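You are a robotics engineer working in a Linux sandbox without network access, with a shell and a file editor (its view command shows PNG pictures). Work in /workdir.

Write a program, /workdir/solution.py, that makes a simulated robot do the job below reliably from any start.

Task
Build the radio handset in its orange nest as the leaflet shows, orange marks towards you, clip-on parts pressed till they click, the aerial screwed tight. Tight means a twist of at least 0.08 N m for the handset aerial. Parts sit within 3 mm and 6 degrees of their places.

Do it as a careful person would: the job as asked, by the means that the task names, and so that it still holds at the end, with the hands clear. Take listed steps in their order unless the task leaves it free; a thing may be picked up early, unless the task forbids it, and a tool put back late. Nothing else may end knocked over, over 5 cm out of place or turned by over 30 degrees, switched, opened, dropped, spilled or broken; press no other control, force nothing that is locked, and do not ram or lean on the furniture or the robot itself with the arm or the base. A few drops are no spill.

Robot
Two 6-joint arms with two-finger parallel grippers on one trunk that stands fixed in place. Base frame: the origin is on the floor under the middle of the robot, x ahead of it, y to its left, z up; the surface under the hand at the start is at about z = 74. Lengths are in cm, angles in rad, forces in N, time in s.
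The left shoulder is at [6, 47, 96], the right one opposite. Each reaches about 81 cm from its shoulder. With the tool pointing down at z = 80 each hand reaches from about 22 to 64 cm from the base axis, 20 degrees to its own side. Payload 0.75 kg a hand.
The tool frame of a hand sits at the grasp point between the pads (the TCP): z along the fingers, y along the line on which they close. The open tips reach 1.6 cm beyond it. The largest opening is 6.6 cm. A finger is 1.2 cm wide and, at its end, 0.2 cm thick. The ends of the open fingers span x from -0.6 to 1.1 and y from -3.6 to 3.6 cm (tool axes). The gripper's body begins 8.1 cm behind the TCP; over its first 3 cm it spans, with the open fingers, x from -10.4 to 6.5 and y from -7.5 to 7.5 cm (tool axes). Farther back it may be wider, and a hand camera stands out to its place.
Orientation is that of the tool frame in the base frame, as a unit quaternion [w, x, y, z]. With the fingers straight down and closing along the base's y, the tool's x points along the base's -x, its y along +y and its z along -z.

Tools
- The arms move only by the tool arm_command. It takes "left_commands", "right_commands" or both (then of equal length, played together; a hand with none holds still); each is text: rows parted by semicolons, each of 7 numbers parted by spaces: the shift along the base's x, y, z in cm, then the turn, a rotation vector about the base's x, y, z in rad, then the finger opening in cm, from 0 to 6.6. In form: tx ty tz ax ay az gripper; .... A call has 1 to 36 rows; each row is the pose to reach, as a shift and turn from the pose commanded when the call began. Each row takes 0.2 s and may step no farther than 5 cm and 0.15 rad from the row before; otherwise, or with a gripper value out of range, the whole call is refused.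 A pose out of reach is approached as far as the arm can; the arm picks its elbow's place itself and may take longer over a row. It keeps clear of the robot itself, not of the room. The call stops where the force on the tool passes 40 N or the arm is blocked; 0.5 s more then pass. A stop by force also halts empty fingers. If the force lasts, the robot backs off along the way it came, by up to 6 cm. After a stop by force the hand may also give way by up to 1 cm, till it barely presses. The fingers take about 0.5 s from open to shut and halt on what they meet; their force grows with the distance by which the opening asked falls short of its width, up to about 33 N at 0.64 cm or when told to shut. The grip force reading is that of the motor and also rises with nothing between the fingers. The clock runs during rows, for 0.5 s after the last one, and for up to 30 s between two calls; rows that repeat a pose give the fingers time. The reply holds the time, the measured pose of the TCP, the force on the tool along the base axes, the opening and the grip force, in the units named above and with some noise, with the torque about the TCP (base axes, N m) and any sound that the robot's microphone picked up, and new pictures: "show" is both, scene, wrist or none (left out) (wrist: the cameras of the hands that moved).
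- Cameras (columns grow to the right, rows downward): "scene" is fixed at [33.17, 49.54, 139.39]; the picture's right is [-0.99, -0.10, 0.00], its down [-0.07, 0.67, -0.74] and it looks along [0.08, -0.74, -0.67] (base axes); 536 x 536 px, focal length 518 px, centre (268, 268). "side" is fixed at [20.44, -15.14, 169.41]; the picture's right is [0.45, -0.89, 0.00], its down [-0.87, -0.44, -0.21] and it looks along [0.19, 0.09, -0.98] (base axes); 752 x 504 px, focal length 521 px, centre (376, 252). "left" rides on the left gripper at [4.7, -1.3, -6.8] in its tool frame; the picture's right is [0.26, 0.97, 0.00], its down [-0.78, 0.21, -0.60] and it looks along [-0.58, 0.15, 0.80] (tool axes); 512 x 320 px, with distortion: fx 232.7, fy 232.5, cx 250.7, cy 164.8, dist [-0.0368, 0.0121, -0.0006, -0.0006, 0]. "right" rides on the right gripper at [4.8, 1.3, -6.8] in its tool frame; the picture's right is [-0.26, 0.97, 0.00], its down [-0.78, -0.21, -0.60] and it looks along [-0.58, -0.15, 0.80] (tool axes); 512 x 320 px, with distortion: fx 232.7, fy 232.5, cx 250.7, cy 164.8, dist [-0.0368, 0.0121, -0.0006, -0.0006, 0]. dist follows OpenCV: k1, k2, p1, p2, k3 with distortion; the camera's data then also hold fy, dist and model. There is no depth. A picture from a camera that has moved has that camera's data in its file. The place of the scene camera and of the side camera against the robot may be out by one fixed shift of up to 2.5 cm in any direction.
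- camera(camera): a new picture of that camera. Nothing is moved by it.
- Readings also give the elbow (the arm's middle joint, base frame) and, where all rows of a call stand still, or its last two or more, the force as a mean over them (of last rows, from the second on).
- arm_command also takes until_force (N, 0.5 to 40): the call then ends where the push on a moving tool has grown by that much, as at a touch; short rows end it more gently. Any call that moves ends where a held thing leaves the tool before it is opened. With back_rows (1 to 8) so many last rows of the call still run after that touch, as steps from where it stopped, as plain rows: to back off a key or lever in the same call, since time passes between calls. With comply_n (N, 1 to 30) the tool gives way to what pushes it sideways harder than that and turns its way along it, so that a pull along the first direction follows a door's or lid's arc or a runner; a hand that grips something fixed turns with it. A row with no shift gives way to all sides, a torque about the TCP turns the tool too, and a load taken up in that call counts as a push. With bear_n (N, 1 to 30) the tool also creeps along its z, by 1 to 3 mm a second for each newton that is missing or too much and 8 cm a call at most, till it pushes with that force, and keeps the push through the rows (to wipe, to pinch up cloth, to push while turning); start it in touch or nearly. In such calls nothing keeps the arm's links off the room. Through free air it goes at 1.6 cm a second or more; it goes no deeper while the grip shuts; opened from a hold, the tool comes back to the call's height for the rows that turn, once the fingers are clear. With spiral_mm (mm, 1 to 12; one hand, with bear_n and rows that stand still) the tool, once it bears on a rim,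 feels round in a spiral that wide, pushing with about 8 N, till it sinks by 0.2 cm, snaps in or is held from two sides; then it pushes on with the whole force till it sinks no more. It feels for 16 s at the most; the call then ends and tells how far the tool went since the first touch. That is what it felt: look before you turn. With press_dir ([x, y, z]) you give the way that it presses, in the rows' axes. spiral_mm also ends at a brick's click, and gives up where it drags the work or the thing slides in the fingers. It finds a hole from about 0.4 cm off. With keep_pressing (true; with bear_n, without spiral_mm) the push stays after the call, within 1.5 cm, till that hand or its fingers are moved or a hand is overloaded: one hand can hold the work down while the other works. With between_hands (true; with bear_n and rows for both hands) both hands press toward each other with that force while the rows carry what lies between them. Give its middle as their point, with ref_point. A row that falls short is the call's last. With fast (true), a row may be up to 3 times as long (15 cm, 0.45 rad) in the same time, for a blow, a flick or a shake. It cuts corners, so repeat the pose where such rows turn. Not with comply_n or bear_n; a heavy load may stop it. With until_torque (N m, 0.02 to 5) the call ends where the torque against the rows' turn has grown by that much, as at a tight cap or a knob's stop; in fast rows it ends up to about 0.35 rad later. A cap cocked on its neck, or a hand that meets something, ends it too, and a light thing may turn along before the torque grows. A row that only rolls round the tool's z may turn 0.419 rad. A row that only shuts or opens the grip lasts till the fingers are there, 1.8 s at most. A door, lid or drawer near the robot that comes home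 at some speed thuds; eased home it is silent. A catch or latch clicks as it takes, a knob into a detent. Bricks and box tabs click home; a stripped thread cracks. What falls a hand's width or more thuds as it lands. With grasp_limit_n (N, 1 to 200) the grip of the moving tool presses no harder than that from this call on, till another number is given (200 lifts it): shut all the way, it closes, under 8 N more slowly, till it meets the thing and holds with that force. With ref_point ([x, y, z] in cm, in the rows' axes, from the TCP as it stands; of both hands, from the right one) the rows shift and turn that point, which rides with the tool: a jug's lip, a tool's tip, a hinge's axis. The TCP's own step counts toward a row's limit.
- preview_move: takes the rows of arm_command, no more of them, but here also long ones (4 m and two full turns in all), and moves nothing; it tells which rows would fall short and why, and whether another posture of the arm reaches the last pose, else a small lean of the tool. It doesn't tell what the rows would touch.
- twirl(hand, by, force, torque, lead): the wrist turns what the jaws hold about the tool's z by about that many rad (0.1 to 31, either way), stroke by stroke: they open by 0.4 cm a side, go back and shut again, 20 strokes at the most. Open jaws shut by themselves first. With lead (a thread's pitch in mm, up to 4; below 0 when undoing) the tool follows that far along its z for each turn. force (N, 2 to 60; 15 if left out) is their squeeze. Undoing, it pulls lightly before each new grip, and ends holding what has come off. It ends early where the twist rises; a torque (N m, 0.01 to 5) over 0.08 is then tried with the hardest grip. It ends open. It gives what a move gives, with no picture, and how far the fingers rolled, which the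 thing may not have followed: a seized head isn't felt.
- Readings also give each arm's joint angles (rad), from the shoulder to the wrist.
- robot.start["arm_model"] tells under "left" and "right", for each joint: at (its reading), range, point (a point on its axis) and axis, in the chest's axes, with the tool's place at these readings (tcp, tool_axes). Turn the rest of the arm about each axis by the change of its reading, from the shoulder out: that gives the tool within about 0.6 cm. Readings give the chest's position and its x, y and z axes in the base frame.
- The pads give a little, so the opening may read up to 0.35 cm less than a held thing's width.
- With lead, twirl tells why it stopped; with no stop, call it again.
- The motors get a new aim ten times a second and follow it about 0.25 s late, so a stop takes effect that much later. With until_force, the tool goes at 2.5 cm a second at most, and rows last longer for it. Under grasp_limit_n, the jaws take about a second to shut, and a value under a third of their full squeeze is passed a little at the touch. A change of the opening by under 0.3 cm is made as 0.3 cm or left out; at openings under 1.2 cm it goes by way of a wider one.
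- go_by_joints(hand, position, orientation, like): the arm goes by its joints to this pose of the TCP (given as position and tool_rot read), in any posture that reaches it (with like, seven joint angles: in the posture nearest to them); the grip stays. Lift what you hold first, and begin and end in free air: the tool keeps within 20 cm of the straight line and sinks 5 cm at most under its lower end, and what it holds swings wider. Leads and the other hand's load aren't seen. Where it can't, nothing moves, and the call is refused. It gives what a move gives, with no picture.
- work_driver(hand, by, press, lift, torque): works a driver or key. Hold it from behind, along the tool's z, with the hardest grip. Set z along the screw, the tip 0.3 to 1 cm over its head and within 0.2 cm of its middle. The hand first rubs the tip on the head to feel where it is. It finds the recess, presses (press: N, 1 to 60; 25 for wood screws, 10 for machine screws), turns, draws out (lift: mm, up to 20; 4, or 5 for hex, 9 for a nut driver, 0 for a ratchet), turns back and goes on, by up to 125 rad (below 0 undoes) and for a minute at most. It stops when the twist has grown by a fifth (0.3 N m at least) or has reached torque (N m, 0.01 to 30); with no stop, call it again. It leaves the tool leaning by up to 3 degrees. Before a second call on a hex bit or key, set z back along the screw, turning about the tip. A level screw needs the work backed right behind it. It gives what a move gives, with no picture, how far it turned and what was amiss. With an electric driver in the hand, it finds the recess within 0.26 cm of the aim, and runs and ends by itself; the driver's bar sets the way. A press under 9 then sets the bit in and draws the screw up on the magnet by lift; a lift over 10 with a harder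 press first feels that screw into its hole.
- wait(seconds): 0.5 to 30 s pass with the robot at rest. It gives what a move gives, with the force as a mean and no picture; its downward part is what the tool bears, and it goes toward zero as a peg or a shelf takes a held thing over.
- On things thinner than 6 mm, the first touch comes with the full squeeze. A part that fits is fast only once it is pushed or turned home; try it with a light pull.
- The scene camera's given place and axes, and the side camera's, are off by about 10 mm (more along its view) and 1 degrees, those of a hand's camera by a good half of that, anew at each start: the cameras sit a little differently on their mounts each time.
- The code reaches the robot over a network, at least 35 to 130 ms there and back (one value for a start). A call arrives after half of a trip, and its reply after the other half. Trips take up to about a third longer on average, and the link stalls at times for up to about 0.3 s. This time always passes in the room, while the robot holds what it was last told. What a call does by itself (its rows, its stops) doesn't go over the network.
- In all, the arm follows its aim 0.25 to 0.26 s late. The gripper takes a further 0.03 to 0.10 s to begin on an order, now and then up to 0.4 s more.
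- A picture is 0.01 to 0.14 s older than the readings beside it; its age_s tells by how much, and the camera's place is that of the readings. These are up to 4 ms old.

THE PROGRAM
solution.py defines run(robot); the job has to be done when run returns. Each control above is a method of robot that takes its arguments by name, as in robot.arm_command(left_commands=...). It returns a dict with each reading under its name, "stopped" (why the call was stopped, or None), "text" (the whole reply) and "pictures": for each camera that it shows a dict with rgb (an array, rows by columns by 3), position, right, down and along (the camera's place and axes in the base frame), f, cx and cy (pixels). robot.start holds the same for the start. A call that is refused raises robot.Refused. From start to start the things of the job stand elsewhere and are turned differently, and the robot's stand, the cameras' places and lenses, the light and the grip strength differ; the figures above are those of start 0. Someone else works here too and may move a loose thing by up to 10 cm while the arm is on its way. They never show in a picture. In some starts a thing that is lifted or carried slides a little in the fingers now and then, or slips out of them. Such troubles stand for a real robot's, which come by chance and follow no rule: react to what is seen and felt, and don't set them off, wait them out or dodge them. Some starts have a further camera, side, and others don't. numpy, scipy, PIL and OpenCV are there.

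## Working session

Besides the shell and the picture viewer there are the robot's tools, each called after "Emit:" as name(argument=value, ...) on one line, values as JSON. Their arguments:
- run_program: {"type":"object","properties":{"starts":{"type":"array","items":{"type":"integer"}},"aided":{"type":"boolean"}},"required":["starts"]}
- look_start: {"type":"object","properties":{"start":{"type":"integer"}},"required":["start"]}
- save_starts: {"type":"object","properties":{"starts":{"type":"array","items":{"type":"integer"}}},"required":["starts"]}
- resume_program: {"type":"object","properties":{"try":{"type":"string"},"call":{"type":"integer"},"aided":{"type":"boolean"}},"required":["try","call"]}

Start 0 reads:
t: 0.0
left_position: [28.71, 1.43, 94.55]
left_tool_rot: [-0.006, 0.003, 1.0, 0.01]
left_wrist_force: [-0.4, -0.5, 0.5]
left_ft_torque: [0.02, 0.02, -0.05]
left_width: 6.61
left_gripper_force: 0.1
left_joint angles: [1.107, 0.586, 0.0, 1.093, 0.003, 1.487, 1.1]
left_elbow: [15.61, 27.73, 117.68]
right_position: [34.44, -31.58, 99.41]
right_tool_rot: [-0.009, -0.002, 1.0, -0.005]
right_wrist_force: [0.6, -0.3, 0.7]
right_ft_torque: [0.0, 0.0, 0.03]
right_width: 6.61
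right_gripper_force: 0.0
right_joint angles: [0.497, -0.079, 0.0, 1.883, 0.0, 1.358, 0.494]
right_elbow: [9.2, -45.3, 126.41]
chest position: [-0.02, 0.0, 96.01]
chest axes: [[1.0, 0.0, 0.0], [0.0, 1.0, 0.0], [0.0, 0.0, 1.0]]
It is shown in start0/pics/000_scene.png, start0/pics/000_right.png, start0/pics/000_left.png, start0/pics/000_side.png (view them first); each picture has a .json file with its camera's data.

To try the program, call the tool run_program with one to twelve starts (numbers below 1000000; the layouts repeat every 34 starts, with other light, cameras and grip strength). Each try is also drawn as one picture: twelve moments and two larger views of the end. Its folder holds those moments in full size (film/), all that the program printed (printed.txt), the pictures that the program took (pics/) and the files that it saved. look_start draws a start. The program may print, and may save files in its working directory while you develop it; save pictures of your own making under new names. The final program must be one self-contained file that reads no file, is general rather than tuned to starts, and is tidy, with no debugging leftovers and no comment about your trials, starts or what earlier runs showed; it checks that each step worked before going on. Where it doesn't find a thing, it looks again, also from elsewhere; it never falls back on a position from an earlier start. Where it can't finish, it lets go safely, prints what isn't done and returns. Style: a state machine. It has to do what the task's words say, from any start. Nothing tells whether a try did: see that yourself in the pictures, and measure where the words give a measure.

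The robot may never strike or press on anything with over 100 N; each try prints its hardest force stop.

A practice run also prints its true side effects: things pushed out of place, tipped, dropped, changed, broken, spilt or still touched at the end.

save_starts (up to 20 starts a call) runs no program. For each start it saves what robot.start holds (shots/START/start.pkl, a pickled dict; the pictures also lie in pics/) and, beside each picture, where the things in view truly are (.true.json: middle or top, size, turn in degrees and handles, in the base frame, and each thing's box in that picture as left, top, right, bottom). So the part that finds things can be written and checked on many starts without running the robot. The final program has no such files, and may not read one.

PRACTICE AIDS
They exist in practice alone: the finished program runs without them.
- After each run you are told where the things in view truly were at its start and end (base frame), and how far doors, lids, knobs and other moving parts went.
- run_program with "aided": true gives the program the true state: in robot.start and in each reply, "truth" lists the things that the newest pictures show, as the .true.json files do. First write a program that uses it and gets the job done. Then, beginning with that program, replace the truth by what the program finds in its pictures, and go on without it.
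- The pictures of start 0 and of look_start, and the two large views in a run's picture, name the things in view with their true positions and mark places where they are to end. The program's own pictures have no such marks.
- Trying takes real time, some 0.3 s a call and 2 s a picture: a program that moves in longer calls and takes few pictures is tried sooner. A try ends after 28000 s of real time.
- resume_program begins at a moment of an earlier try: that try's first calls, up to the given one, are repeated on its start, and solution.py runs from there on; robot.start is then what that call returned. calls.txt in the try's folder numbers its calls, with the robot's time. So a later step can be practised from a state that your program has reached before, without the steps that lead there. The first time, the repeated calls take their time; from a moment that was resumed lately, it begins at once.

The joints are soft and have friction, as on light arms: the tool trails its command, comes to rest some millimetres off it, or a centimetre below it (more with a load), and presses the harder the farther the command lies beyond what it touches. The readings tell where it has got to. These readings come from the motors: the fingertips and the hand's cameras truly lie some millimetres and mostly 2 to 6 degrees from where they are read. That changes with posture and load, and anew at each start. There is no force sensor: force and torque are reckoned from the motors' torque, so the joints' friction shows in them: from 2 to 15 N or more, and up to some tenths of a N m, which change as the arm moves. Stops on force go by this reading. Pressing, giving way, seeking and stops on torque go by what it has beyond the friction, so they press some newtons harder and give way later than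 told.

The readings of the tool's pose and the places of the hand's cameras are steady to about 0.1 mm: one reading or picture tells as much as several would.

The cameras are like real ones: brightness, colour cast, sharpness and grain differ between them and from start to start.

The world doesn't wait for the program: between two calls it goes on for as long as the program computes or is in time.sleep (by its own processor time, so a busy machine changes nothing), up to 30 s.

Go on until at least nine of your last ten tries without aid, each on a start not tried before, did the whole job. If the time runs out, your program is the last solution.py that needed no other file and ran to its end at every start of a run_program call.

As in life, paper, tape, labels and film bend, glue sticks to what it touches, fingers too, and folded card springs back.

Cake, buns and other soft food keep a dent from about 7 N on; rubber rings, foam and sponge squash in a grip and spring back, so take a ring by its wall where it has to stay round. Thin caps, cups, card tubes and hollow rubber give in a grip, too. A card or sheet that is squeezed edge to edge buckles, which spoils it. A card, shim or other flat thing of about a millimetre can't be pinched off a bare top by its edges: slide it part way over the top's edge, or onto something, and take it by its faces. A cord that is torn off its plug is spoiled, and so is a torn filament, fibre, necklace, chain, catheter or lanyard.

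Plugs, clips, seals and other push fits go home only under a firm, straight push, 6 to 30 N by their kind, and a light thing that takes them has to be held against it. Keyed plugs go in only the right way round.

```bash
cd /workdir; ls -laR . | head -60; nproc; free -g; python3 --version
```

```text
.:
total 16
drwxr-xr-x  4 agent agent 4096 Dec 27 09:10 .
drwxr-xr-x 22 root  root  4096 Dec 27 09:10 ..
drwxr-xr-x  2 agent agent 4096 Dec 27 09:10 pics
drwxr-xr-x  3 agent agent 4096 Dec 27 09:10 start0

./pics:
total 8
drwxr-xr-x 2 agent agent 4096 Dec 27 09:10 .
drwxr-xr-x 4 agent agent 4096 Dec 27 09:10 ..

./start0:
total 12
drwxr-xr-x 3 agent agent 4096 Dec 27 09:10 .
drwxr-xr-x 4 agent agent 4096 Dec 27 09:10 ..
drwxr-xr-x 2 agent agent 4096 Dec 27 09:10 pics

./start0/pics:
total 1552
drwxr-xr-x 2 agent agent   4096 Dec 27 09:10 .
drwxr-xr-x 3 agent agent   4096 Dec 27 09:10 ..
-rw-r--r-- 1 agent agent    274 Jan  1  1970 000_left.json
-rw-r--r-- 1 agent agent 250019 Jan  1  1970 000_left.png
-rw-r--r-- 1 agent agent    278 Jan  1  1970 000_right.json
-rw-r--r-- 1 agent agent 246300 Jan  1  1970 000_right.png
-rw-r--r-- 1 agent agent    197 Jan  1  1970 000_scene.json
-rw-r--r-- 1 agent agent 456853 Jan  1  1970 000_scene.png
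-rw-r--r-- 1 agent agent    195 Jan  1  1970 000_side.json
-rw-r--r-- 1 agent agent 601957 Jan  1  1970 000_side.png
2
               total        used        free      shared  buff/cache   available
Mem:               3           0           3           0           0           3
Swap:              0           0           0
Python 3.13.15
```

View /workdir/start0/pics/000_scene.png

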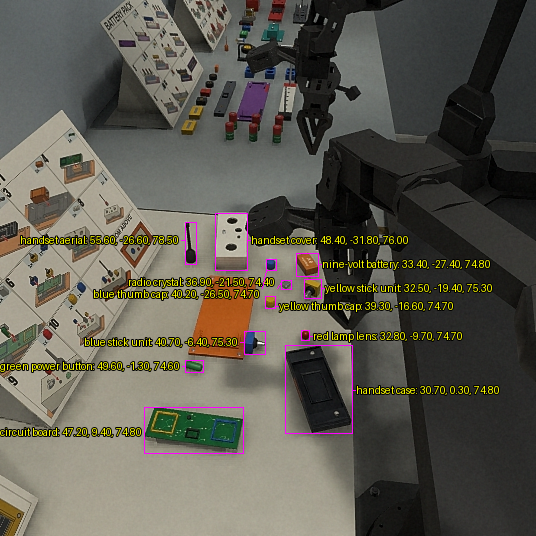

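View /workdir/start0/pics/000_right.png

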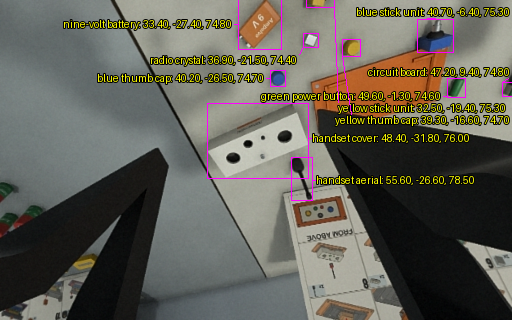

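View /workdir/start0/pics/000_left.png

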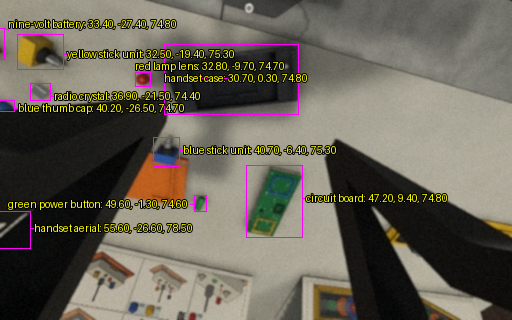

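View /workdir/start0/pics/000_side.png

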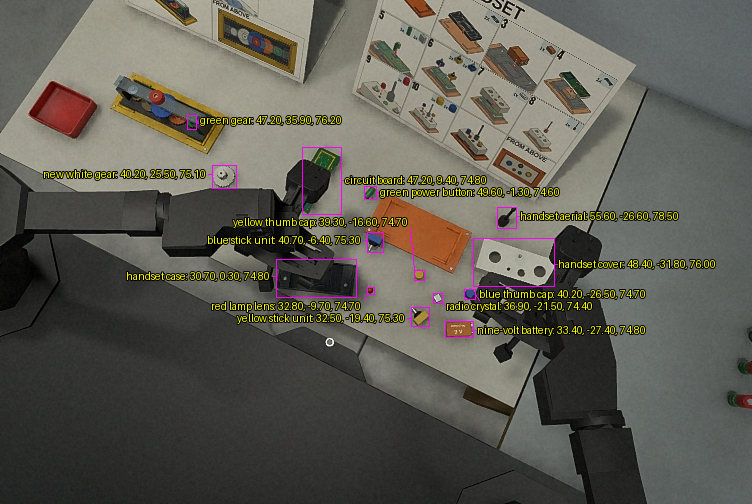

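Emit:
save_starts(starts=[0,1,2,3,4,5,6,7,8,9,10,11,12,13,14,15,16,17,18,19])

```text
shots/0: start.pkl, pics/000_scene.true.json, pics/000_right.true.json, pics/000_left.true.json, pics/000_side.true.json
shots/1: start.pkl, pics/000_scene.true.json, pics/000_right.true.json, pics/000_left.true.json, pics/000_side.true.json
shots/2: start.pkl, pics/000_scene.true.json, pics/000_right.true.json, pics/000_left.true.json, pics/000_side.true.json
shots/3: start.pkl, pics/000_scene.true.json, pics/000_right.true.json, pics/000_left.true.json, pics/000_side.true.json
shots/4: start.pkl, pics/000_scene.true.json, pics/000_right.true.json, pics/000_left.true.json, pics/000_side.true.json
shots/5: start.pkl, pics/000_scene.true.json, pics/000_right.true.json, pics/000_left.true.json, pics/000_side.true.json
shots/6: start.pkl, pics/000_scene.true.json, pics/000_right.true.json, pics/000_left.true.json, pics/000_side.true.json
shots/7: start.pkl, pics/000_scene.true.json, pics/000_right.true.json, pics/000_left.true.json, pics/000_side.true.json
shots/8: start.pkl, pics/000_scene.true.json, pics/000_right.true.json, pics/000_left.true.json, pics/000_side.true.json
shots/9: start.pkl, pics/000_scene.true.json, pics/000_right.true.json, pics/000_left.true.json, pics/000_side.true.json
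shots/10: start.pkl, pics/000_scene.true.json, pics/000_right.true.json, pics/000_left.true.json, pics/000_side.true.json
shots/11: start.pkl, pics/000_scene.true.json, pics/000_right.true.json, pics/000_left.true.json, pics/000_side.true.json
shots/12: start.pkl, pics/000_scene.true.json, pics/000_right.true.json, pics/000_left.true.json, pics/000_side.true.json
shots/13: start.pkl, pics/000_scene.true.json, pics/000_right.true.json, pics/000_left.true.json, pics/000_side.true.json
shots/14: start.pkl, pics/000_scene.true.json, pics/000_right.true.json, pics/000_left.true.json, pics/000_side.true.json
shots/15: start.pkl, pics/000_scene.true.json, pics/000_right.true.json, pics/000_left.true.json, pics/000_side.true.json
shots/16: start.pkl, pics/000_scene.true.json, pics/000_right.true.json, pics/000_left.true.json, pics/000_side.true.json
shots/17: start.pkl, pics/000_scene.true.json, pics/000_right.true.json, pics/000_left.true.json, pics/000_side.true.json
shots/18: start.pkl, pics/000_scene.true.json, pics/000_right.true.json, pics/000_left.true.json, pics/000_side.true.json
shots/19: start.pkl, pics/000_scene.true.json, pics/000_right.true.json, pics/000_left.true.json, pics/000_side.true.json
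```

```bash
cd /workdir; cat start0/pics/*.json; pip list 2>/dev/null | head -50; df -h /workdir
```

```text
{"position": [24.09, 0.14, 101.41], "right": [-0.2505, 0.9679, 0.0215], "down": [0.7837, 0.1897, 0.5915], "along": [0.5685, 0.165, -0.8061], "f": 232.7, "cx": 250.7, "cy": 164.8, "fy": 232.5, "dist": [-0.0368, 0.0121, -0.0006, -0.0006, 0], "model": "radial", "age_s": 0.041}{"position": [29.86, -30.2, 106.32], "right": [0.2519, 0.9677, -0.0143], "down": [0.7865, -0.1962, 0.5857], "along": [0.5639, -0.1587, -0.8104], "f": 232.7, "cx": 250.7, "cy": 164.8, "fy": 232.5, "dist": [-0.0368, 0.0121, -0.0006, -0.0006, 0], "model": "radial", "age_s": 0.033}{"position": [33.17, 49.54, 139.39], "right": [-0.9948, -0.1016, 0.0], "down": [-0.0682, 0.6681, -0.7409], "along": [0.0753, -0.7371, -0.6716], "f": 517.8, "cx": 268.0, "cy": 268.0, "age_s": 0.026}{"position": [20.44, -15.14, 169.41], "right": [0.4481, -0.894, 0.0], "down": [-0.8738, -0.438, -0.2112], "along": [0.1888, 0.0946, -0.9774], "f": 521.3, "cx": 376.0, "cy": 252.0, "age_s": 0.055}Filesystem      Size  Used Avail Use% Mounted on
/dev/vda        252G  1.4G   80G   2% /
```

Emit:
save_starts(starts=[20,21,22,23,24,25,26,27,28,29,30,31,32,33])

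```text
shots/20: start.pkl, pics/000_scene.true.json, pics/000_right.true.json, pics/000_left.true.json, pics/000_side.true.json
shots/21: start.pkl, pics/000_scene.true.json, pics/000_right.true.json, pics/000_left.true.json, pics/000_side.true.json
shots/22: start.pkl, pics/000_scene.true.json, pics/000_right.true.json, pics/000_left.true.json, pics/000_side.true.json
shots/23: start.pkl, pics/000_scene.true.json, pics/000_right.true.json, pics/000_left.true.json, pics/000_side.true.json
shots/24: start.pkl, pics/000_scene.true.json, pics/000_right.true.json, pics/000_left.true.json, pics/000_side.true.json
shots/25: start.pkl, pics/000_scene.true.json, pics/000_right.true.json, pics/000_left.true.json, pics/000_side.true.json
shots/26: start.pkl, pics/000_scene.true.json, pics/000_right.true.json, pics/000_left.true.json, pics/000_side.true.json
shots/27: start.pkl, pics/000_scene.true.json, pics/000_right.true.json, pics/000_left.true.json, pics/000_side.true.json
shots/28: start.pkl, pics/000_scene.true.json, pics/000_right.true.json, pics/000_left.true.json, pics/000_side.true.json
shots/29: start.pkl, pics/000_scene.true.json, pics/000_right.true.json, pics/000_left.true.json, pics/000_side.true.json
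shots/30: start.pkl, pics/000_scene.true.json, pics/000_right.true.json, pics/000_left.true.json, pics/000_side.true.json
shots/31: start.pkl, pics/000_scene.true.json, pics/000_right.true.json, pics/000_left.true.json, pics/000_side.true.json
shots/32: start.pkl, pics/000_scene.true.json, pics/000_right.true.json, pics/000_left.true.json, pics/000_side.true.json
shots/33: start.pkl, pics/000_scene.true.json, pics/000_right.true.json, pics/000_left.true.json, pics/000_side.true.json
```

```bash
cd /workdir; ls shots/0 shots/0/pics; cat shots/0/pics/000_side.true.json; echo; python3 -c "
import pickle,pprint
s=pickle.load(open('shots/0/start.pkl','rb'))
for k,v in s.items():
    if k=='pictures':
        for c,p in v.items():
            print(c,{a:(b if a!='rgb' else b.shape) for a,b in p.items()})
    else:
        print(k,':',v)
"; python3 -c "import cv2,scipy,numpy,PIL;print(cv2.__version__,scipy.__version__,numpy.__version__,PIL.__version__)"; python3 -c "import matplotlib" ; python3 -c "import torch"; python3 -c "import mujoco"; which gcc g++ cc
```

```text
shots/0:
pics
start.pkl

shots/0/pics:
000_left.json
000_left.png
000_left.true.json
000_right.json
000_right.png
000_right.true.json
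000_scene.json
000_scene.png
000_scene.true.json
000_side.json
000_side.png
000_side.true.json
{"time_s": 0.0, "things": [{"name": "handset case", "centre": [30.7, 0.3, 74.8], "size": [14.0, 5.8, 1.6], "yaw": 110.0, "tilt": 0, "foot_top_z": [74.0, 75.6], "box": [276, 259, 356, 297]}, {"name": "nine-volt battery", "centre": [33.4, -27.4, 74.8], "size": [4.8, 2.6, 1.7], "yaw": -62.0, "tilt": 0, "foot_top_z": [74.0, 75.7], "box": [445, 321, 473, 337]}, {"name": "circuit board", "centre": [47.2, 9.4, 74.8], "size": [12.8, 4.6, 1.6], "yaw": -2.0, "tilt": 0, "foot_top_z": [74.0, 75.6], "box": [302, 147, 341, 214]}, {"name": "radio crystal", "centre": [36.9, -21.5, 74.4], "size": [1.3, 0.8, 1.4], "yaw": -35.0, "tilt": 90, "foot_top_z": [74.0, 74.8], "box": [433, 293, 442, 303]}, {"name": "green power button", "centre": [49.6, -1.3, 74.6], "size": [1.2, 1.2, 2.5], "yaw": 178.0, "tilt": 90, "foot_top_z": [74.0, 75.2], "box": [364, 186, 376, 199]}, {"name": "blue stick unit", "centre": [40.7, -6.4, 75.3], "size": [2.6, 2.6, 3.2], "yaw": 171.0, "tilt": 90, "foot_top_z": [74.0, 76.6], "box": [367, 232, 383, 252]}, {"name": "yellow stick unit", "centre": [32.5, -19.4, 75.3], "size": [2.6, 2.6, 3.2], "yaw": 66.0, "tilt": 90, "foot_top_z": [74.0, 76.6], "box": [411, 307, 429, 326]}, {"name": "handset cover", "centre": [48.4, -31.8, 76.0], "size": [14.0, 5.8, 4.0], "yaw": -82.0, "tilt": 0, "foot_top_z": [74.0, 78.0], "box": [473, 238, 554, 286]}, {"name": "handset aerial", "centre": [55.6, -26.6, 78.5], "size": [2.0, 2.0, 9.0], "yaw": -104.0, "tilt": 0, "foot_top_z": [74.0, 83.0], "box": [497, 207, 516, 228]}, {"name": "red lamp lens", "centre": [32.8, -9.7, 74.7], "size": [1.2, 1.2, 1.4], "yaw": 89.0, "tilt": 0, "foot_top_z": [74.0, 75.3], "box": [367, 287, 374, 294]}, {"name": "blue thumb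 cap", "centre": [40.2, -26.5, 74.7], "size": [1.8, 1.8, 1.4], "yaw": 28.0, "tilt": 0, "foot_top_z": [74.0, 75.4], "box": [464, 289, 475, 299]}, {"name": "yellow thumb cap", "centre": [39.3, -16.6, 74.7], "size": [1.8, 1.8, 1.4], "yaw": -17.0, "tilt": 0, "foot_top_z": [74.0, 75.4], "box": [414, 270, 424, 280]}, {"name": "new white gear", "centre": [40.2, 25.5, 75.1], "size": [4.2, 4.2, 2.2], "yaw": -90.0, "tilt": 0, "foot_top_z": [74.0, 76.2], "box": [212, 165, 236, 188]}, {"name": "green gear", "centre": [47.2, 35.9, 76.2], "size": [2.5, 2.5, 2.0], "yaw": -90.0, "tilt": 0, "foot_top_z": [75.2, 77.2], "box": [187, 115, 196, 129]}]}
stopped : None
text : t: 0.0
left_position: [28.71, 1.43, 94.55]
left_tool_rot: [-0.006, 0.003, 1.0, 0.01]
left_wrist_force: [-0.4, -0.5, 0.5]
left_ft_torque: [0.02, 0.02, -0.05]
left_width: 6.61
left_gripper_force: 0.1
left_joint angles: [1.107, 0.586, 0.0, 1.093, 0.003, 1.487, 1.1]
left_elbow: [15.61, 27.73, 117.68]
right_position: [34.44, -31.58, 99.41]
right_tool_rot: [-0.009, -0.002, 1.0, -0.005]
right_wrist_force: [0.6, -0.3, 0.7]
right_ft_torque: [0.0, 0.0, 0.03]
right_width: 6.61
right_gripper_force: 0.0
right_joint angles: [0.497, -0.079, 0.0, 1.883, 0.0, 1.358, 0.494]
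right_elbow: [9.2, -45.3, 126.41]
chest position: [-0.02, 0.0, 96.01]
chest axes: [[1.0, 0.0, 0.0], [0.0, 1.0, 0.0], [0.0, 0.0, 1.0]]
t : 0.0
left_position : [28.71, 1.43, 94.55]
left_tool_rot : [-0.006, 0.003, 1.0, 0.01]
left_wrist_force : [-0.4, -0.5, 0.5]
left_ft_torque : [0.02, 0.02, -0.05]
left_width : 6.61
left_gripper_force : 0.1
left_joint angles : [1.107, 0.586, 0.0, 1.093, 0.003, 1.487, 1.1]
left_elbow : [15.61, 27.73, 117.68]
right_position : [34.44, -31.58, 99.41]
right_tool_rot : [-0.009, -0.002, 1.0, -0.005]
right_wrist_force : [0.6, -0.3, 0.7]
right_ft_torque : [0.0, 0.0, 0.03]
right_width : 6.61
right_gripper_force : 0.0
right_joint angles : [0.497, -0.079, 0.0, 1.883, 0.0, 1.358, 0.494]
right_elbow : [9.2, -45.3, 126.41]
chest position : [-0.02, 0.0, 96.01]
chest axes : [[1.0, 0.0, 0.0], [0.0, 1.0, 0.0], [0.0, 0.0, 1.0]]
scene {'position': array([ 33.17,  49.54, 139.39]), 'right': array([-0.9948, -0.1016,  0.    ]), 'down': array([-0.0682,  0.6681, -0.7409]), 'along': array([ 0.0753, -0.7371, -0.6716]), 'f': 517.8, 'cx': 268.0, 'cy': 268.0, 'age_s': 0.026, 'rgb': (536, 536, 3)}
right {'position': array([ 29.86, -30.2 , 106.32]), 'right': array([ 0.2519,  0.9677, -0.0143]), 'down': array([ 0.7865, -0.1962,  0.5857]), 'along': array([ 0.5639, -0.1587, -0.8104]), 'f': 232.7, 'cx': 250.7, 'cy': 164.8, 'fy': 232.5, 'dist': array([-0.0368,  0.0121, -0.0006, -0.0006,  0.    ]), 'model': 'radial', 'age_s': 0.033, 'rgb': (320, 512, 3)}
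left {'position': array([ 24.09,   0.14, 101.41]), 'right': array([-0.2505,  0.9679,  0.0215]), 'down': array([0.7837, 0.1897, 0.5915]), 'along': array([ 0.5685,  0.165 , -0.8061]), 'f': 232.7, 'cx': 250.7, 'cy': 164.8, 'fy': 232.5, 'dist': array([-0.0368,  0.0121, -0.0006, -0.0006,  0.    ]), 'model': 'radial', 'age_s': 0.041, 'rgb': (320, 512, 3)}
side {'position': array([ 20.44, -15.14, 169.41]), 'right': array([ 0.4481, -0.894 ,  0.    ]), 'down': array([-0.8738, -0.438 , -0.2112]), 'along': array([ 0.1888,  0.0946, -0.9774]), 'f': 521.3, 'cx': 376.0, 'cy': 252.0, 'age_s': 0.055, 'rgb': (504, 752, 3)}
arm_model : {'left': {'at': [1.10724, 0.58556, 0.0, 1.0917, 0.00332, 1.4872, 1.09956], 'range': [[-3.05433, 3.05433], [-1.81514, 1.22173], [0.0, 0.0], [0.03491, 3.10669], [-3.05433, 3.05433], [-1.8326, 2.19911], [-3.05433, 3.05433]], 'point': [[6.0, 47.0, -4.81], [6.0, 47.0, 0.0], [6.0, 47.0, 0.0], [15.63, 27.73, 21.71], [24.52, 9.94, 19.58], [28.97, 1.05, 18.52], [28.83, 1.25, 8.05]], 'axis': [[0.0, 0.0, -1.0], [0.8945, 0.4471, 0.0], [0.0, 0.0, 0.0], [0.8945, 0.4471, 0.0], [-0.4446, 0.8894, 0.1063], [0.8943, 0.4474, -0.0032], [0.0132, -0.0191, 0.9997]], 'slides': [False, False, False, False, False, False, False], 'tcp': [28.71, 1.43, -1.45], 'tool_axes': [[-0.9999, 0.0065, 0.0125], [0.0067, 0.9998, 0.019], [-0.0124, 0.0191, -0.9997]]}, 'right': {'at': [0.49794, -0.07784, 0.0, 1.88373, -0.00035, 1.35717, 0.4941], 'range': [[-3.05433, 3.05433], [-1.81514, 1.22173], [0.0, 0.0], [0.03491, 3.10669], [-3.05433, 3.05433], [-1.8326, 2.19911], [-3.05433, 3.05433]], 'point': [[6.0, -47.0, -4.8], [6.0, -47.0, 0.0], [6.0, -47.0, 0.0], [9.17, -45.28, 30.37], [26.26, -35.99, 25.71], [34.8, -31.35, 23.39], [34.6, -31.46, 12.91]], 'axis': [[0.0, 0.0, 1.0], [-0.4776, 0.8786, 0.0], [0.0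, 0.0, 0.0], [-0.4776, 0.8786, 0.0], [0.8544, 0.4644, -0.2329], [-0.4776, 0.8786, -0.0003], [-0.0186, -0.0105, -0.9998]], 'slides': [False, False, False, False, False, False, False], 'tcp': [34.44, -31.56, 3.42], 'tool_axes': [[-0.9998, -0.0029, 0.0178], [-0.0031, 0.9999, -0.0104], [-0.0178, -0.0105, -0.9998]]}}
4.12.0 1.16.1 2.3.5 12.3.0Traceback (most recent call last):
  File "<string>", line 1, in <module>
    import matplotlib
ModuleNotFoundError: No module named 'matplotlib'
Traceback (most recent call last):
  File "<string>", line 1, in <module>
    import torch
ModuleNotFoundError: No module named 'torch'
which: no gcc in (/usr/local/sbin:/usr/local/bin:/usr/sbin:/usr/bin:/sbin:/bin)
which: no g++ in (/usr/local/sbin:/usr/local/bin:/usr/sbin:/usr/bin:/sbin:/bin)
which: no cc in (/usr/local/sbin:/usr/local/bin:/usr/sbin:/usr/bin:/sbin:/bin)
```

```bash
cd /workdir; mkdir -p dev tmp; cat > dev/mont.py <<'E'
import sys,cv2,numpy as np
def mont(files,out,cols=3,scale=1.0,labels=None):
    ims=[cv2.imread(f) if isinstance(f,str) else f for f in files]
    ims=[cv2.resize(i,None,fx=scale,fy=scale,interpolation=cv2.INTER_AREA if scale<1 else cv2.INTER_CUBIC) for i in ims]
    H=max(i.shape[0] for i in ims);W=max(i.shape[1] for i in ims)
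    rows=(len(ims)+cols-1)//cols
    o=np.zeros((rows*H,cols*W,3),np.uint8)
    for k,i in enumerate(ims):
        r,c=divmod(k,cols)
        o[r*H:r*H+i.shape[0],c*W:c*W+i.shape[1]]=i
        lab=labels[k] if labels else (files[k][-28:] if isinstance(files[k],str) else str(k))
        cv2.putText(o,lab,(c*W+3,r*H+12),cv2.FONT_HERSHEY_SIMPLEX,0.42,(0,255,255),1,cv2.LINE_AA)
    cv2.imwrite(out,o)
if __name__=='__main__':
    mont(sys.argv[4:],sys.argv[1],int(sys.argv[2]),float(sys.argv[3]))
E
python3 dev/mont.py tmp/m.png 3 1 shots/{1,2,3,4,5,6}/pics/000_scene.png
python3 dev/mont.py tmp/m2.png 2 1 shots/{1,2,3,4,5,6}/pics/000_side.png
python3 - <<'E'
import json,glob,pickle,numpy as np
for s in range(34):
    st=pickle.load(open(f'shots/{s}/start.pkl','rb'))
    th={}
    for f in glob.glob(f'shots/{s}/pics/*.true.json'):
        for t in json.load(open(f))['things']: th[t['name']]=t
    print(s,list(st['pictures']),st['left_position'],st['right_position'],st['chest position'],st['pictures']['scene']['position'],st['pictures']['scene']['along'],st['pictures']['scene']['rgb'].shape, st['pictures']['scene']['f'])
    if s<4:
        for n,t in th.items(): print('   ',n,t['centre'],t['size'],t['yaw'],t['tilt'],t['foot_top_z'],[k for k in t if k not in('name','centre','size','yaw','tilt','foot_top_z','box')])
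E
```

```text
0 ['scene', 'right', 'left', 'side'] [28.71, 1.43, 94.55] [34.44, -31.58, 99.41] [-0.02, 0.0, 96.01] [ 33.17  49.54 139.39] [ 0.0753 -0.7371 -0.6716] (536, 536, 3) 517.8
    handset case [30.7, 0.3, 74.8] [14.0, 5.8, 1.6] 110.0 0 [74.0, 75.6] []
    nine-volt battery [33.4, -27.4, 74.8] [4.8, 2.6, 1.7] -62.0 0 [74.0, 75.7] []
    circuit board [47.2, 9.4, 74.8] [12.8, 4.6, 1.6] -2.0 0 [74.0, 75.6] []
    radio crystal [36.9, -21.5, 74.4] [1.3, 0.8, 1.4] -35.0 90 [74.0, 74.8] []
    green power button [49.6, -1.3, 74.6] [1.2, 1.2, 2.5] 178.0 90 [74.0, 75.2] []
    blue stick unit [40.7, -6.4, 75.3] [2.6, 2.6, 3.2] 171.0 90 [74.0, 76.6] []
    yellow stick unit [32.5, -19.4, 75.3] [2.6, 2.6, 3.2] 66.0 90 [74.0, 76.6] []
    handset cover [48.4, -31.8, 76.0] [14.0, 5.8, 4.0] -82.0 0 [74.0, 78.0] []
    handset aerial [55.6, -26.6, 78.5] [2.0, 2.0, 9.0] -104.0 0 [74.0, 83.0] []
    red lamp lens [32.8, -9.7, 74.7] [1.2, 1.2, 1.4] 89.0 0 [74.0, 75.3] []
    blue thumb cap [40.2, -26.5, 74.7] [1.8, 1.8, 1.4] 28.0 0 [74.0, 75.4] []
    yellow thumb cap [39.3, -16.6, 74.7] [1.8, 1.8, 1.4] -17.0 0 [74.0, 75.4] []
    new white gear [40.2, 25.5, 75.1] [4.2, 4.2, 2.2] -90.0 0 [74.0, 76.2] []
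    green gear [47.2, 35.9, 76.2] [2.5, 2.5, 2.0] -90.0 0 [75.2, 77.2] []
1 ['scene', 'right', 'left', 'side'] [35.03, 3.65, 97.21] [35.33, -22.28, 104.97] [-0.01, 0.0, 95.99] [ 23.85 -66.11 139.22] [ 0.1958  0.7125 -0.6738] (536, 536, 3) 581.6
    handset case [34.2, 0.8, 74.8] [14.0, 5.8, 1.6] -108.0 0 [74.0, 75.6] []
    nine-volt battery [45.4, -33.3, 74.8] [4.8, 2.6, 1.7] -144.0 0 [74.0, 75.7] []
    circuit board [45.5, 15.8, 74.8] [12.8, 4.6, 1.6] -108.0 0 [74.0, 75.6] []
    radio crystal [38.5, -17.0, 74.4] [1.3, 0.8, 1.4] 138.0 90 [74.0, 74.8] []
    green power button [36.5, -12.7, 74.6] [1.2, 1.2, 2.5] 180.0 90 [74.0, 75.2] []
    blue stick unit [30.4, -29.2, 75.3] [2.6, 2.6, 3.2] -85.0 90 [74.0, 76.6] []
    yellow stick unit [37.0, -29.4, 75.3] [2.6, 2.6, 3.2] -155.0 90 [74.0, 76.6] []
    handset cover [58.0, -9.1, 76.0] [14.0, 5.8, 4.0] -88.0 0 [74.0, 78.0] []
    handset aerial [51.0, -24.9, 78.5] [2.0, 2.0, 9.0] -107.0 0 [74.0, 83.0] []
    red lamp lens [57.2, 3.9, 74.7] [1.2, 1.2, 1.4] -132.0 0 [74.0, 75.3] []
    blue thumb cap [56.2, -20.5, 74.7] [1.8, 1.8, 1.4] 14.0 0 [74.0, 75.4] []
    yellow thumb cap [52.5, -11.4, 74.7] [1.8, 1.8, 1.4] -165.0 0 [74.0, 75.4] []
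    new white gear [40.2, 30.5, 75.1] [4.2, 4.2, 2.2] -90.0 0 [74.0, 76.2] []
    green gear [47.2, 40.9, 76.2] [2.5, 2.5, 2.0] -90.0 0 [75.2, 77.2] []
    handset leaflet [76.8, -6.6, 87.3] [42.0, 19.3, 26.5] -98.0 0 [74.0, 100.5] []
2 ['scene', 'right', 'left', 'side'] [37.14, 19.01, 101.54] [27.1, -9.96, 105.78] [-0.0, -0.01, 96.0] [ 10.21 -67.12 166.71] [ 0.2943  0.658  -0.6931] (536, 536, 3) 736.3
    handset case [40.4, 9.6, 74.8] [14.0, 5.8, 1.6] -109.0 0 [74.0, 75.6] []
    nine-volt battery [42.8, -10.2, 74.8] [4.8, 2.6, 1.7] 127.0 0 [74.0, 75.7] []
    circuit board [54.0, 34.0, 74.8] [12.8, 4.6, 1.6] -80.0 0 [74.0, 75.6] []
    radio crystal [59.3, -11.5, 74.4] [1.3, 0.8, 1.4] 176.0 90 [74.0, 74.8] []
    green power button [34.8, -5.2, 74.6] [1.2, 1.2, 2.5] -50.0 90 [74.0, 75.2] []
    blue stick unit [39.8, -2.7, 75.3] [2.6, 2.6, 3.2] -171.0 90 [74.0, 76.6] []
    yellow stick unit [50.7, -16.1, 75.3] [2.6, 2.6, 3.2] 143.0 90 [74.0, 76.6] []
    handset cover [63.9, 13.3, 76.0] [14.0, 5.8, 4.0] -80.0 0 [74.0, 78.0] []
    handset aerial [66.9, -7.7, 78.5] [2.0, 2.0, 9.0] -59.0 0 [74.0, 83.0] []
    red lamp lens [55.3, 21.7, 74.7] [1.2, 1.2, 1.4] 80.0 0 [74.0, 75.3] []
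    blue thumb cap [63.3, -14.0, 74.7] [1.8, 1.8, 1.4] 70.0 0 [74.0, 75.4] []
    yellow thumb cap [34.6, 20.3, 74.7] [1.8, 1.8, 1.4] 137.0 0 [74.0, 75.4] []
    new white gear [45.2, 45.5, 75.1] [4.2, 4.2, 2.2] -90.0 0 [74.0, 76.2] []
3 ['scene', 'right', 'left', 'side'] [37.39, 18.56, 96.88] [38.06, -17.03, 97.16] [-0.0, 0.0, 96.01] [ 68.18 -39.89 151.63] [-0.2445  0.5573 -0.7935] (536, 536, 3) 571.0
    handset case [39.7, 2.6, 74.8] [14.0, 5.8, 1.6] 30.0 0 [74.0, 75.6] []
    nine-volt battery [42.4, 14.7, 74.8] [4.8, 2.6, 1.7] -24.0 0 [74.0, 75.7] []
    circuit board [56.5, 25.3, 74.8] [12.8, 4.6, 1.6] 177.0 0 [74.0, 75.6] []
    radio crystal [39.9, -12.0, 74.4] [1.3, 0.8, 1.4] 89.0 90 [74.0, 74.8] []
    green power button [44.6, 32.0, 74.6] [1.2, 1.2, 2.5] 8.0 90 [74.0, 75.2] []
    blue stick unit [46.0, -6.9, 75.3] [2.6, 2.6, 3.2] 28.0 90 [74.0, 76.6] []
    yellow stick unit [44.6, -13.0, 75.3] [2.6, 2.6, 3.2] -149.0 90 [74.0, 76.6] []
    handset cover [63.8, 1.1, 76.0] [14.0, 5.8, 4.0] -79.0 0 [74.0, 78.0] []
    handset aerial [55.8, -12.4, 78.5] [2.0, 2.0, 9.0] -81.0 0 [74.0, 83.0] []
    red lamp lens [49.4, 19.3, 74.7] [1.2, 1.2, 1.4] -117.0 0 [74.0, 75.3] []
    blue thumb cap [34.9, -11.9, 74.7] [1.8, 1.8, 1.4] -19.0 0 [74.0, 75.4] []
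    yellow thumb cap [44.3, -18.9, 74.7] [1.8, 1.8, 1.4] -111.0 0 [74.0, 75.4] []
    new white gear [45.2, 45.5, 75.1] [4.2, 4.2, 2.2] -90.0 0 [74.0, 76.2] []
4 ['scene', 'right', 'left', 'side'] [31.38, 16.41, 106.98] [34.2, -8.33, 99.66] [-0.0, 0.01, 96.01] [ 78.25 -19.81 156.43] [-0.3962  0.3524 -0.8478] (536, 536, 3) 553.8
5 ['scene', 'right', 'left', 'side'] [32.95, 12.89, 100.92] [32.64, -13.39, 104.79] [-0.01, -0.01, 96.0] [ 24.5   62.39 150.97] [ 0.1963 -0.6029 -0.7733] (536, 536, 3) 539.5
6 ['scene', 'right', 'left', 'side'] [33.55, 11.12, 99.09] [32.98, -12.48, 99.03] [-0.01, -0.0, 96.02] [ 29.44 -54.36 150.94] [ 0.1428  0.652  -0.7447] (536, 536, 3) 564.6
7 ['scene', 'right', 'left', 'side'] [37.31, 18.8, 99.48] [31.48, -16.02, 103.48] [-0.01, 0.02, 95.99] [-16.75 -42.18 135.76] [ 0.6001  0.5573 -0.5738] (536, 536, 3) 504.1
8 ['scene', 'right', 'left', 'side'] [35.53, 22.07, 103.11] [34.19, -8.31, 98.66] [-0.02, 0.02, 96.0] [ 17.9   71.94 136.65] [ 0.3246 -0.6744 -0.6632] (536, 536, 3) 608.8
9 ['scene', 'right', 'left', 'side'] [33.79, 10.46, 102.95] [32.22, -14.45, 104.96] [0.02, -0.0, 96.02] [ 76.1  -41.36 145.44] [-0.432   0.5258 -0.7328] (536, 536, 3) 542.4
10 ['scene', 'right', 'left', 'side'] [32.14, 14.81, 103.11] [36.33, -20.54, 101.46] [-0.02, -0.0, 96.0] [ 21.96 -58.73 137.75] [ 0.3168  0.6983 -0.6418] (536, 536, 3) 602.6
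11 ['scene', 'right', 'left', 'side'] [35.08, 4.08, 99.96] [41.74, -31.6, 97.05] [-0.01, 0.01, 96.01] [ 76.63  30.22 146.7 ] [-0.4378 -0.458  -0.7737] (536, 536, 3) 556.0
12 ['scene', 'right', 'left', 'side'] [35.21, 0.77, 98.36] [41.28, -40.2, 99.85] [-0.02, 0.0, 96.01] [ -9.57 -41.02 144.33] [ 0.6005  0.4096 -0.6868] (536, 536, 3) 696.2
13 ['scene', 'right', 'left', 'side'] [34.8, 5.64, 96.89] [37.2, -24.96, 101.93] [0.01, -0.01, 95.99] [-17.36 -49.76 139.12] [ 0.5251  0.5807 -0.6221] (536, 536, 3) 543.6
14 ['scene', 'right', 'left', 'side'] [34.08, 9.24, 101.44] [31.5, -16.0, 104.28] [0.0, -0.01, 95.98] [ 21.97 -62.66 129.89] [ 0.1981  0.7807 -0.5927] (536, 536, 3) 508.9
15 ['scene', 'right', 'left', 'side'] [33.68, 10.94, 103.91] [30.52, -17.91, 107.12] [0.0, -0.01, 96.0] [ 14.99 -56.35 148.22] [ 0.2934  0.6019 -0.7427] (536, 536, 3) 538.7
16 ['scene', 'right', 'left', 'side'] [28.21, 6.53, 105.96] [34.83, -23.14, 107.58] [-0.0, 0.0, 95.98] [ 10.26  72.38 132.05] [ 0.4027 -0.7362 -0.5439] (536, 536, 3) 727.8
17 ['scene', 'right', 'left', 'side'] [34.86, 4.92, 97.63] [30.93, -17.17, 105.93] [-0.0, -0.01, 96.02] [ 17.7  -73.61 130.28] [ 0.1695  0.8103 -0.561 ] (536, 536, 3) 561.9
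18 ['scene', 'right', 'left', 'side'] [34.53, 7.6, 100.74] [31.43, -16.23, 105.85] [0.0, -0.0, 95.99] [ 21.97 -68.72 138.16] [ 0.2002  0.7386 -0.6437] (536, 536, 3) 465.9
19 ['scene', 'right', 'left', 'side'] [38.04, 22.9, 98.51] [27.2, -9.81, 106.86] [-0.0, -0.0, 96.02] [ 23.62 -56.77 135.9 ] [ 0.269   0.7459 -0.6093] (536, 536, 3) 639.7
20 ['scene', 'right', 'left', 'side'] [31.48, 16.3, 106.73] [32.79, -13.05, 100.07] [-0.01, -0.01, 96.0] [  8.26  72.63 131.09] [ 0.4301 -0.7345 -0.5249] (536, 536, 3) 671.2
21 ['scene', 'right', 'left', 'side'] [35.04, 3.87, 99.07] [34.21, -24.04, 107.35] [0.01, 0.0, 96.01] [  7.05  97.66 149.06] [ 0.2128 -0.8097 -0.5469] (536, 536, 3) 736.3
22 ['scene', 'right', 'left', 'side'] [31.24, 16.7, 106.36] [33.7, -10.23, 99.35] [0.0, 0.02, 96.01] [ 41.82 -53.05 143.31] [ 0.0752  0.719  -0.6909] (536, 536, 3) 517.1
23 ['scene', 'right', 'left', 'side'] [33.35, 11.75, 99.24] [33.14, -12.14, 101.13] [-0.01, -0.01, 95.99] [ 82.59 -26.65 156.57] [-0.4451  0.2964 -0.845 ] (536, 536, 3) 498.1
24 ['scene', 'right', 'left', 'side'] [35.16, 2.76, 101.73] [35.47, -38.78, 101.63] [0.01, -0.0, 95.99] [ 71.76  56.77 184.17] [-0.2649 -0.5413 -0.798 ] (536, 536, 3) 736.3
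25 ['scene', 'right', 'left', 'side'] [34.62, 6.75, 98.31] [36.91, -19.41, 101.98] [-0.0, 0.02, 96.0] [-12.58  46.62 131.84] [ 0.5135 -0.6646 -0.5428] (536, 536, 3) 671.1
26 ['scene', 'right', 'left', 'side'] [36.8, 19.8, 103.08] [33.33, -11.43, 97.54] [0.01, 0.01, 95.99] [ 62.46  -0.21 208.84] [-0.211  -0.0316 -0.977 ] (536, 536, 3) 736.3
27 ['scene', 'right', 'left', 'side'] [31.81, 15.45, 102.91] [32.05, -14.94, 104.11] [-0.0, 0.0, 96.01] [ 39.97  64.71 149.31] [ 0.0319 -0.706  -0.7075] (536, 536, 3) 460.3
28 ['scene', 'right', 'left', 'side'] [34.66, 6.61, 100.73] [41.6, -25.41, 98.28] [0.0, 0.01, 95.99] [ 76.51 -53.27 142.64] [-0.4377  0.5608 -0.7027] (536, 536, 3) 560.7
29 ['scene', 'right', 'left', 'side'] [35.21, 0.83, 98.37] [36.54, -27.77, 105.04] [0.0, -0.0, 95.99] [ -3.   -83.96 165.25] [ 0.3563  0.6245 -0.695 ] (536, 536, 3) 736.3
30 ['scene', 'right', 'left', 'side'] [36.04, 21.37, 105.62] [32.71, -13.37, 102.97] [-0.02, -0.0, 96.01] [ -9.5  -35.43 135.28] [ 0.6026  0.565  -0.5636] (536, 536, 3) 570.5
31 ['scene', 'right', 'left', 'side'] [33.0, 12.76, 98.19] [36.27, -20.67, 102.43] [0.01, -0.01, 96.0] [ 21.36 -64.07 142.46] [ 0.2133  0.7379 -0.6404] (536, 536, 3) 505.5
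32 ['scene', 'right', 'left', 'side'] [28.85, 1.42, 106.9] [39.55, -39.11, 107.66] [0.01, -0.01, 96.01] [ 78.47  62.87 171.47] [-0.2986 -0.6172 -0.728 ] (536, 536, 3) 736.3
33 ['scene', 'right', 'left', 'side'] [28.77, 2.87, 107.21] [34.42, -23.67, 105.74] [0.02, 0.0, 96.0] [ 34.84  55.58 143.64] [ 0.1287 -0.7265 -0.675 ] (536, 536, 3) 704.3
```

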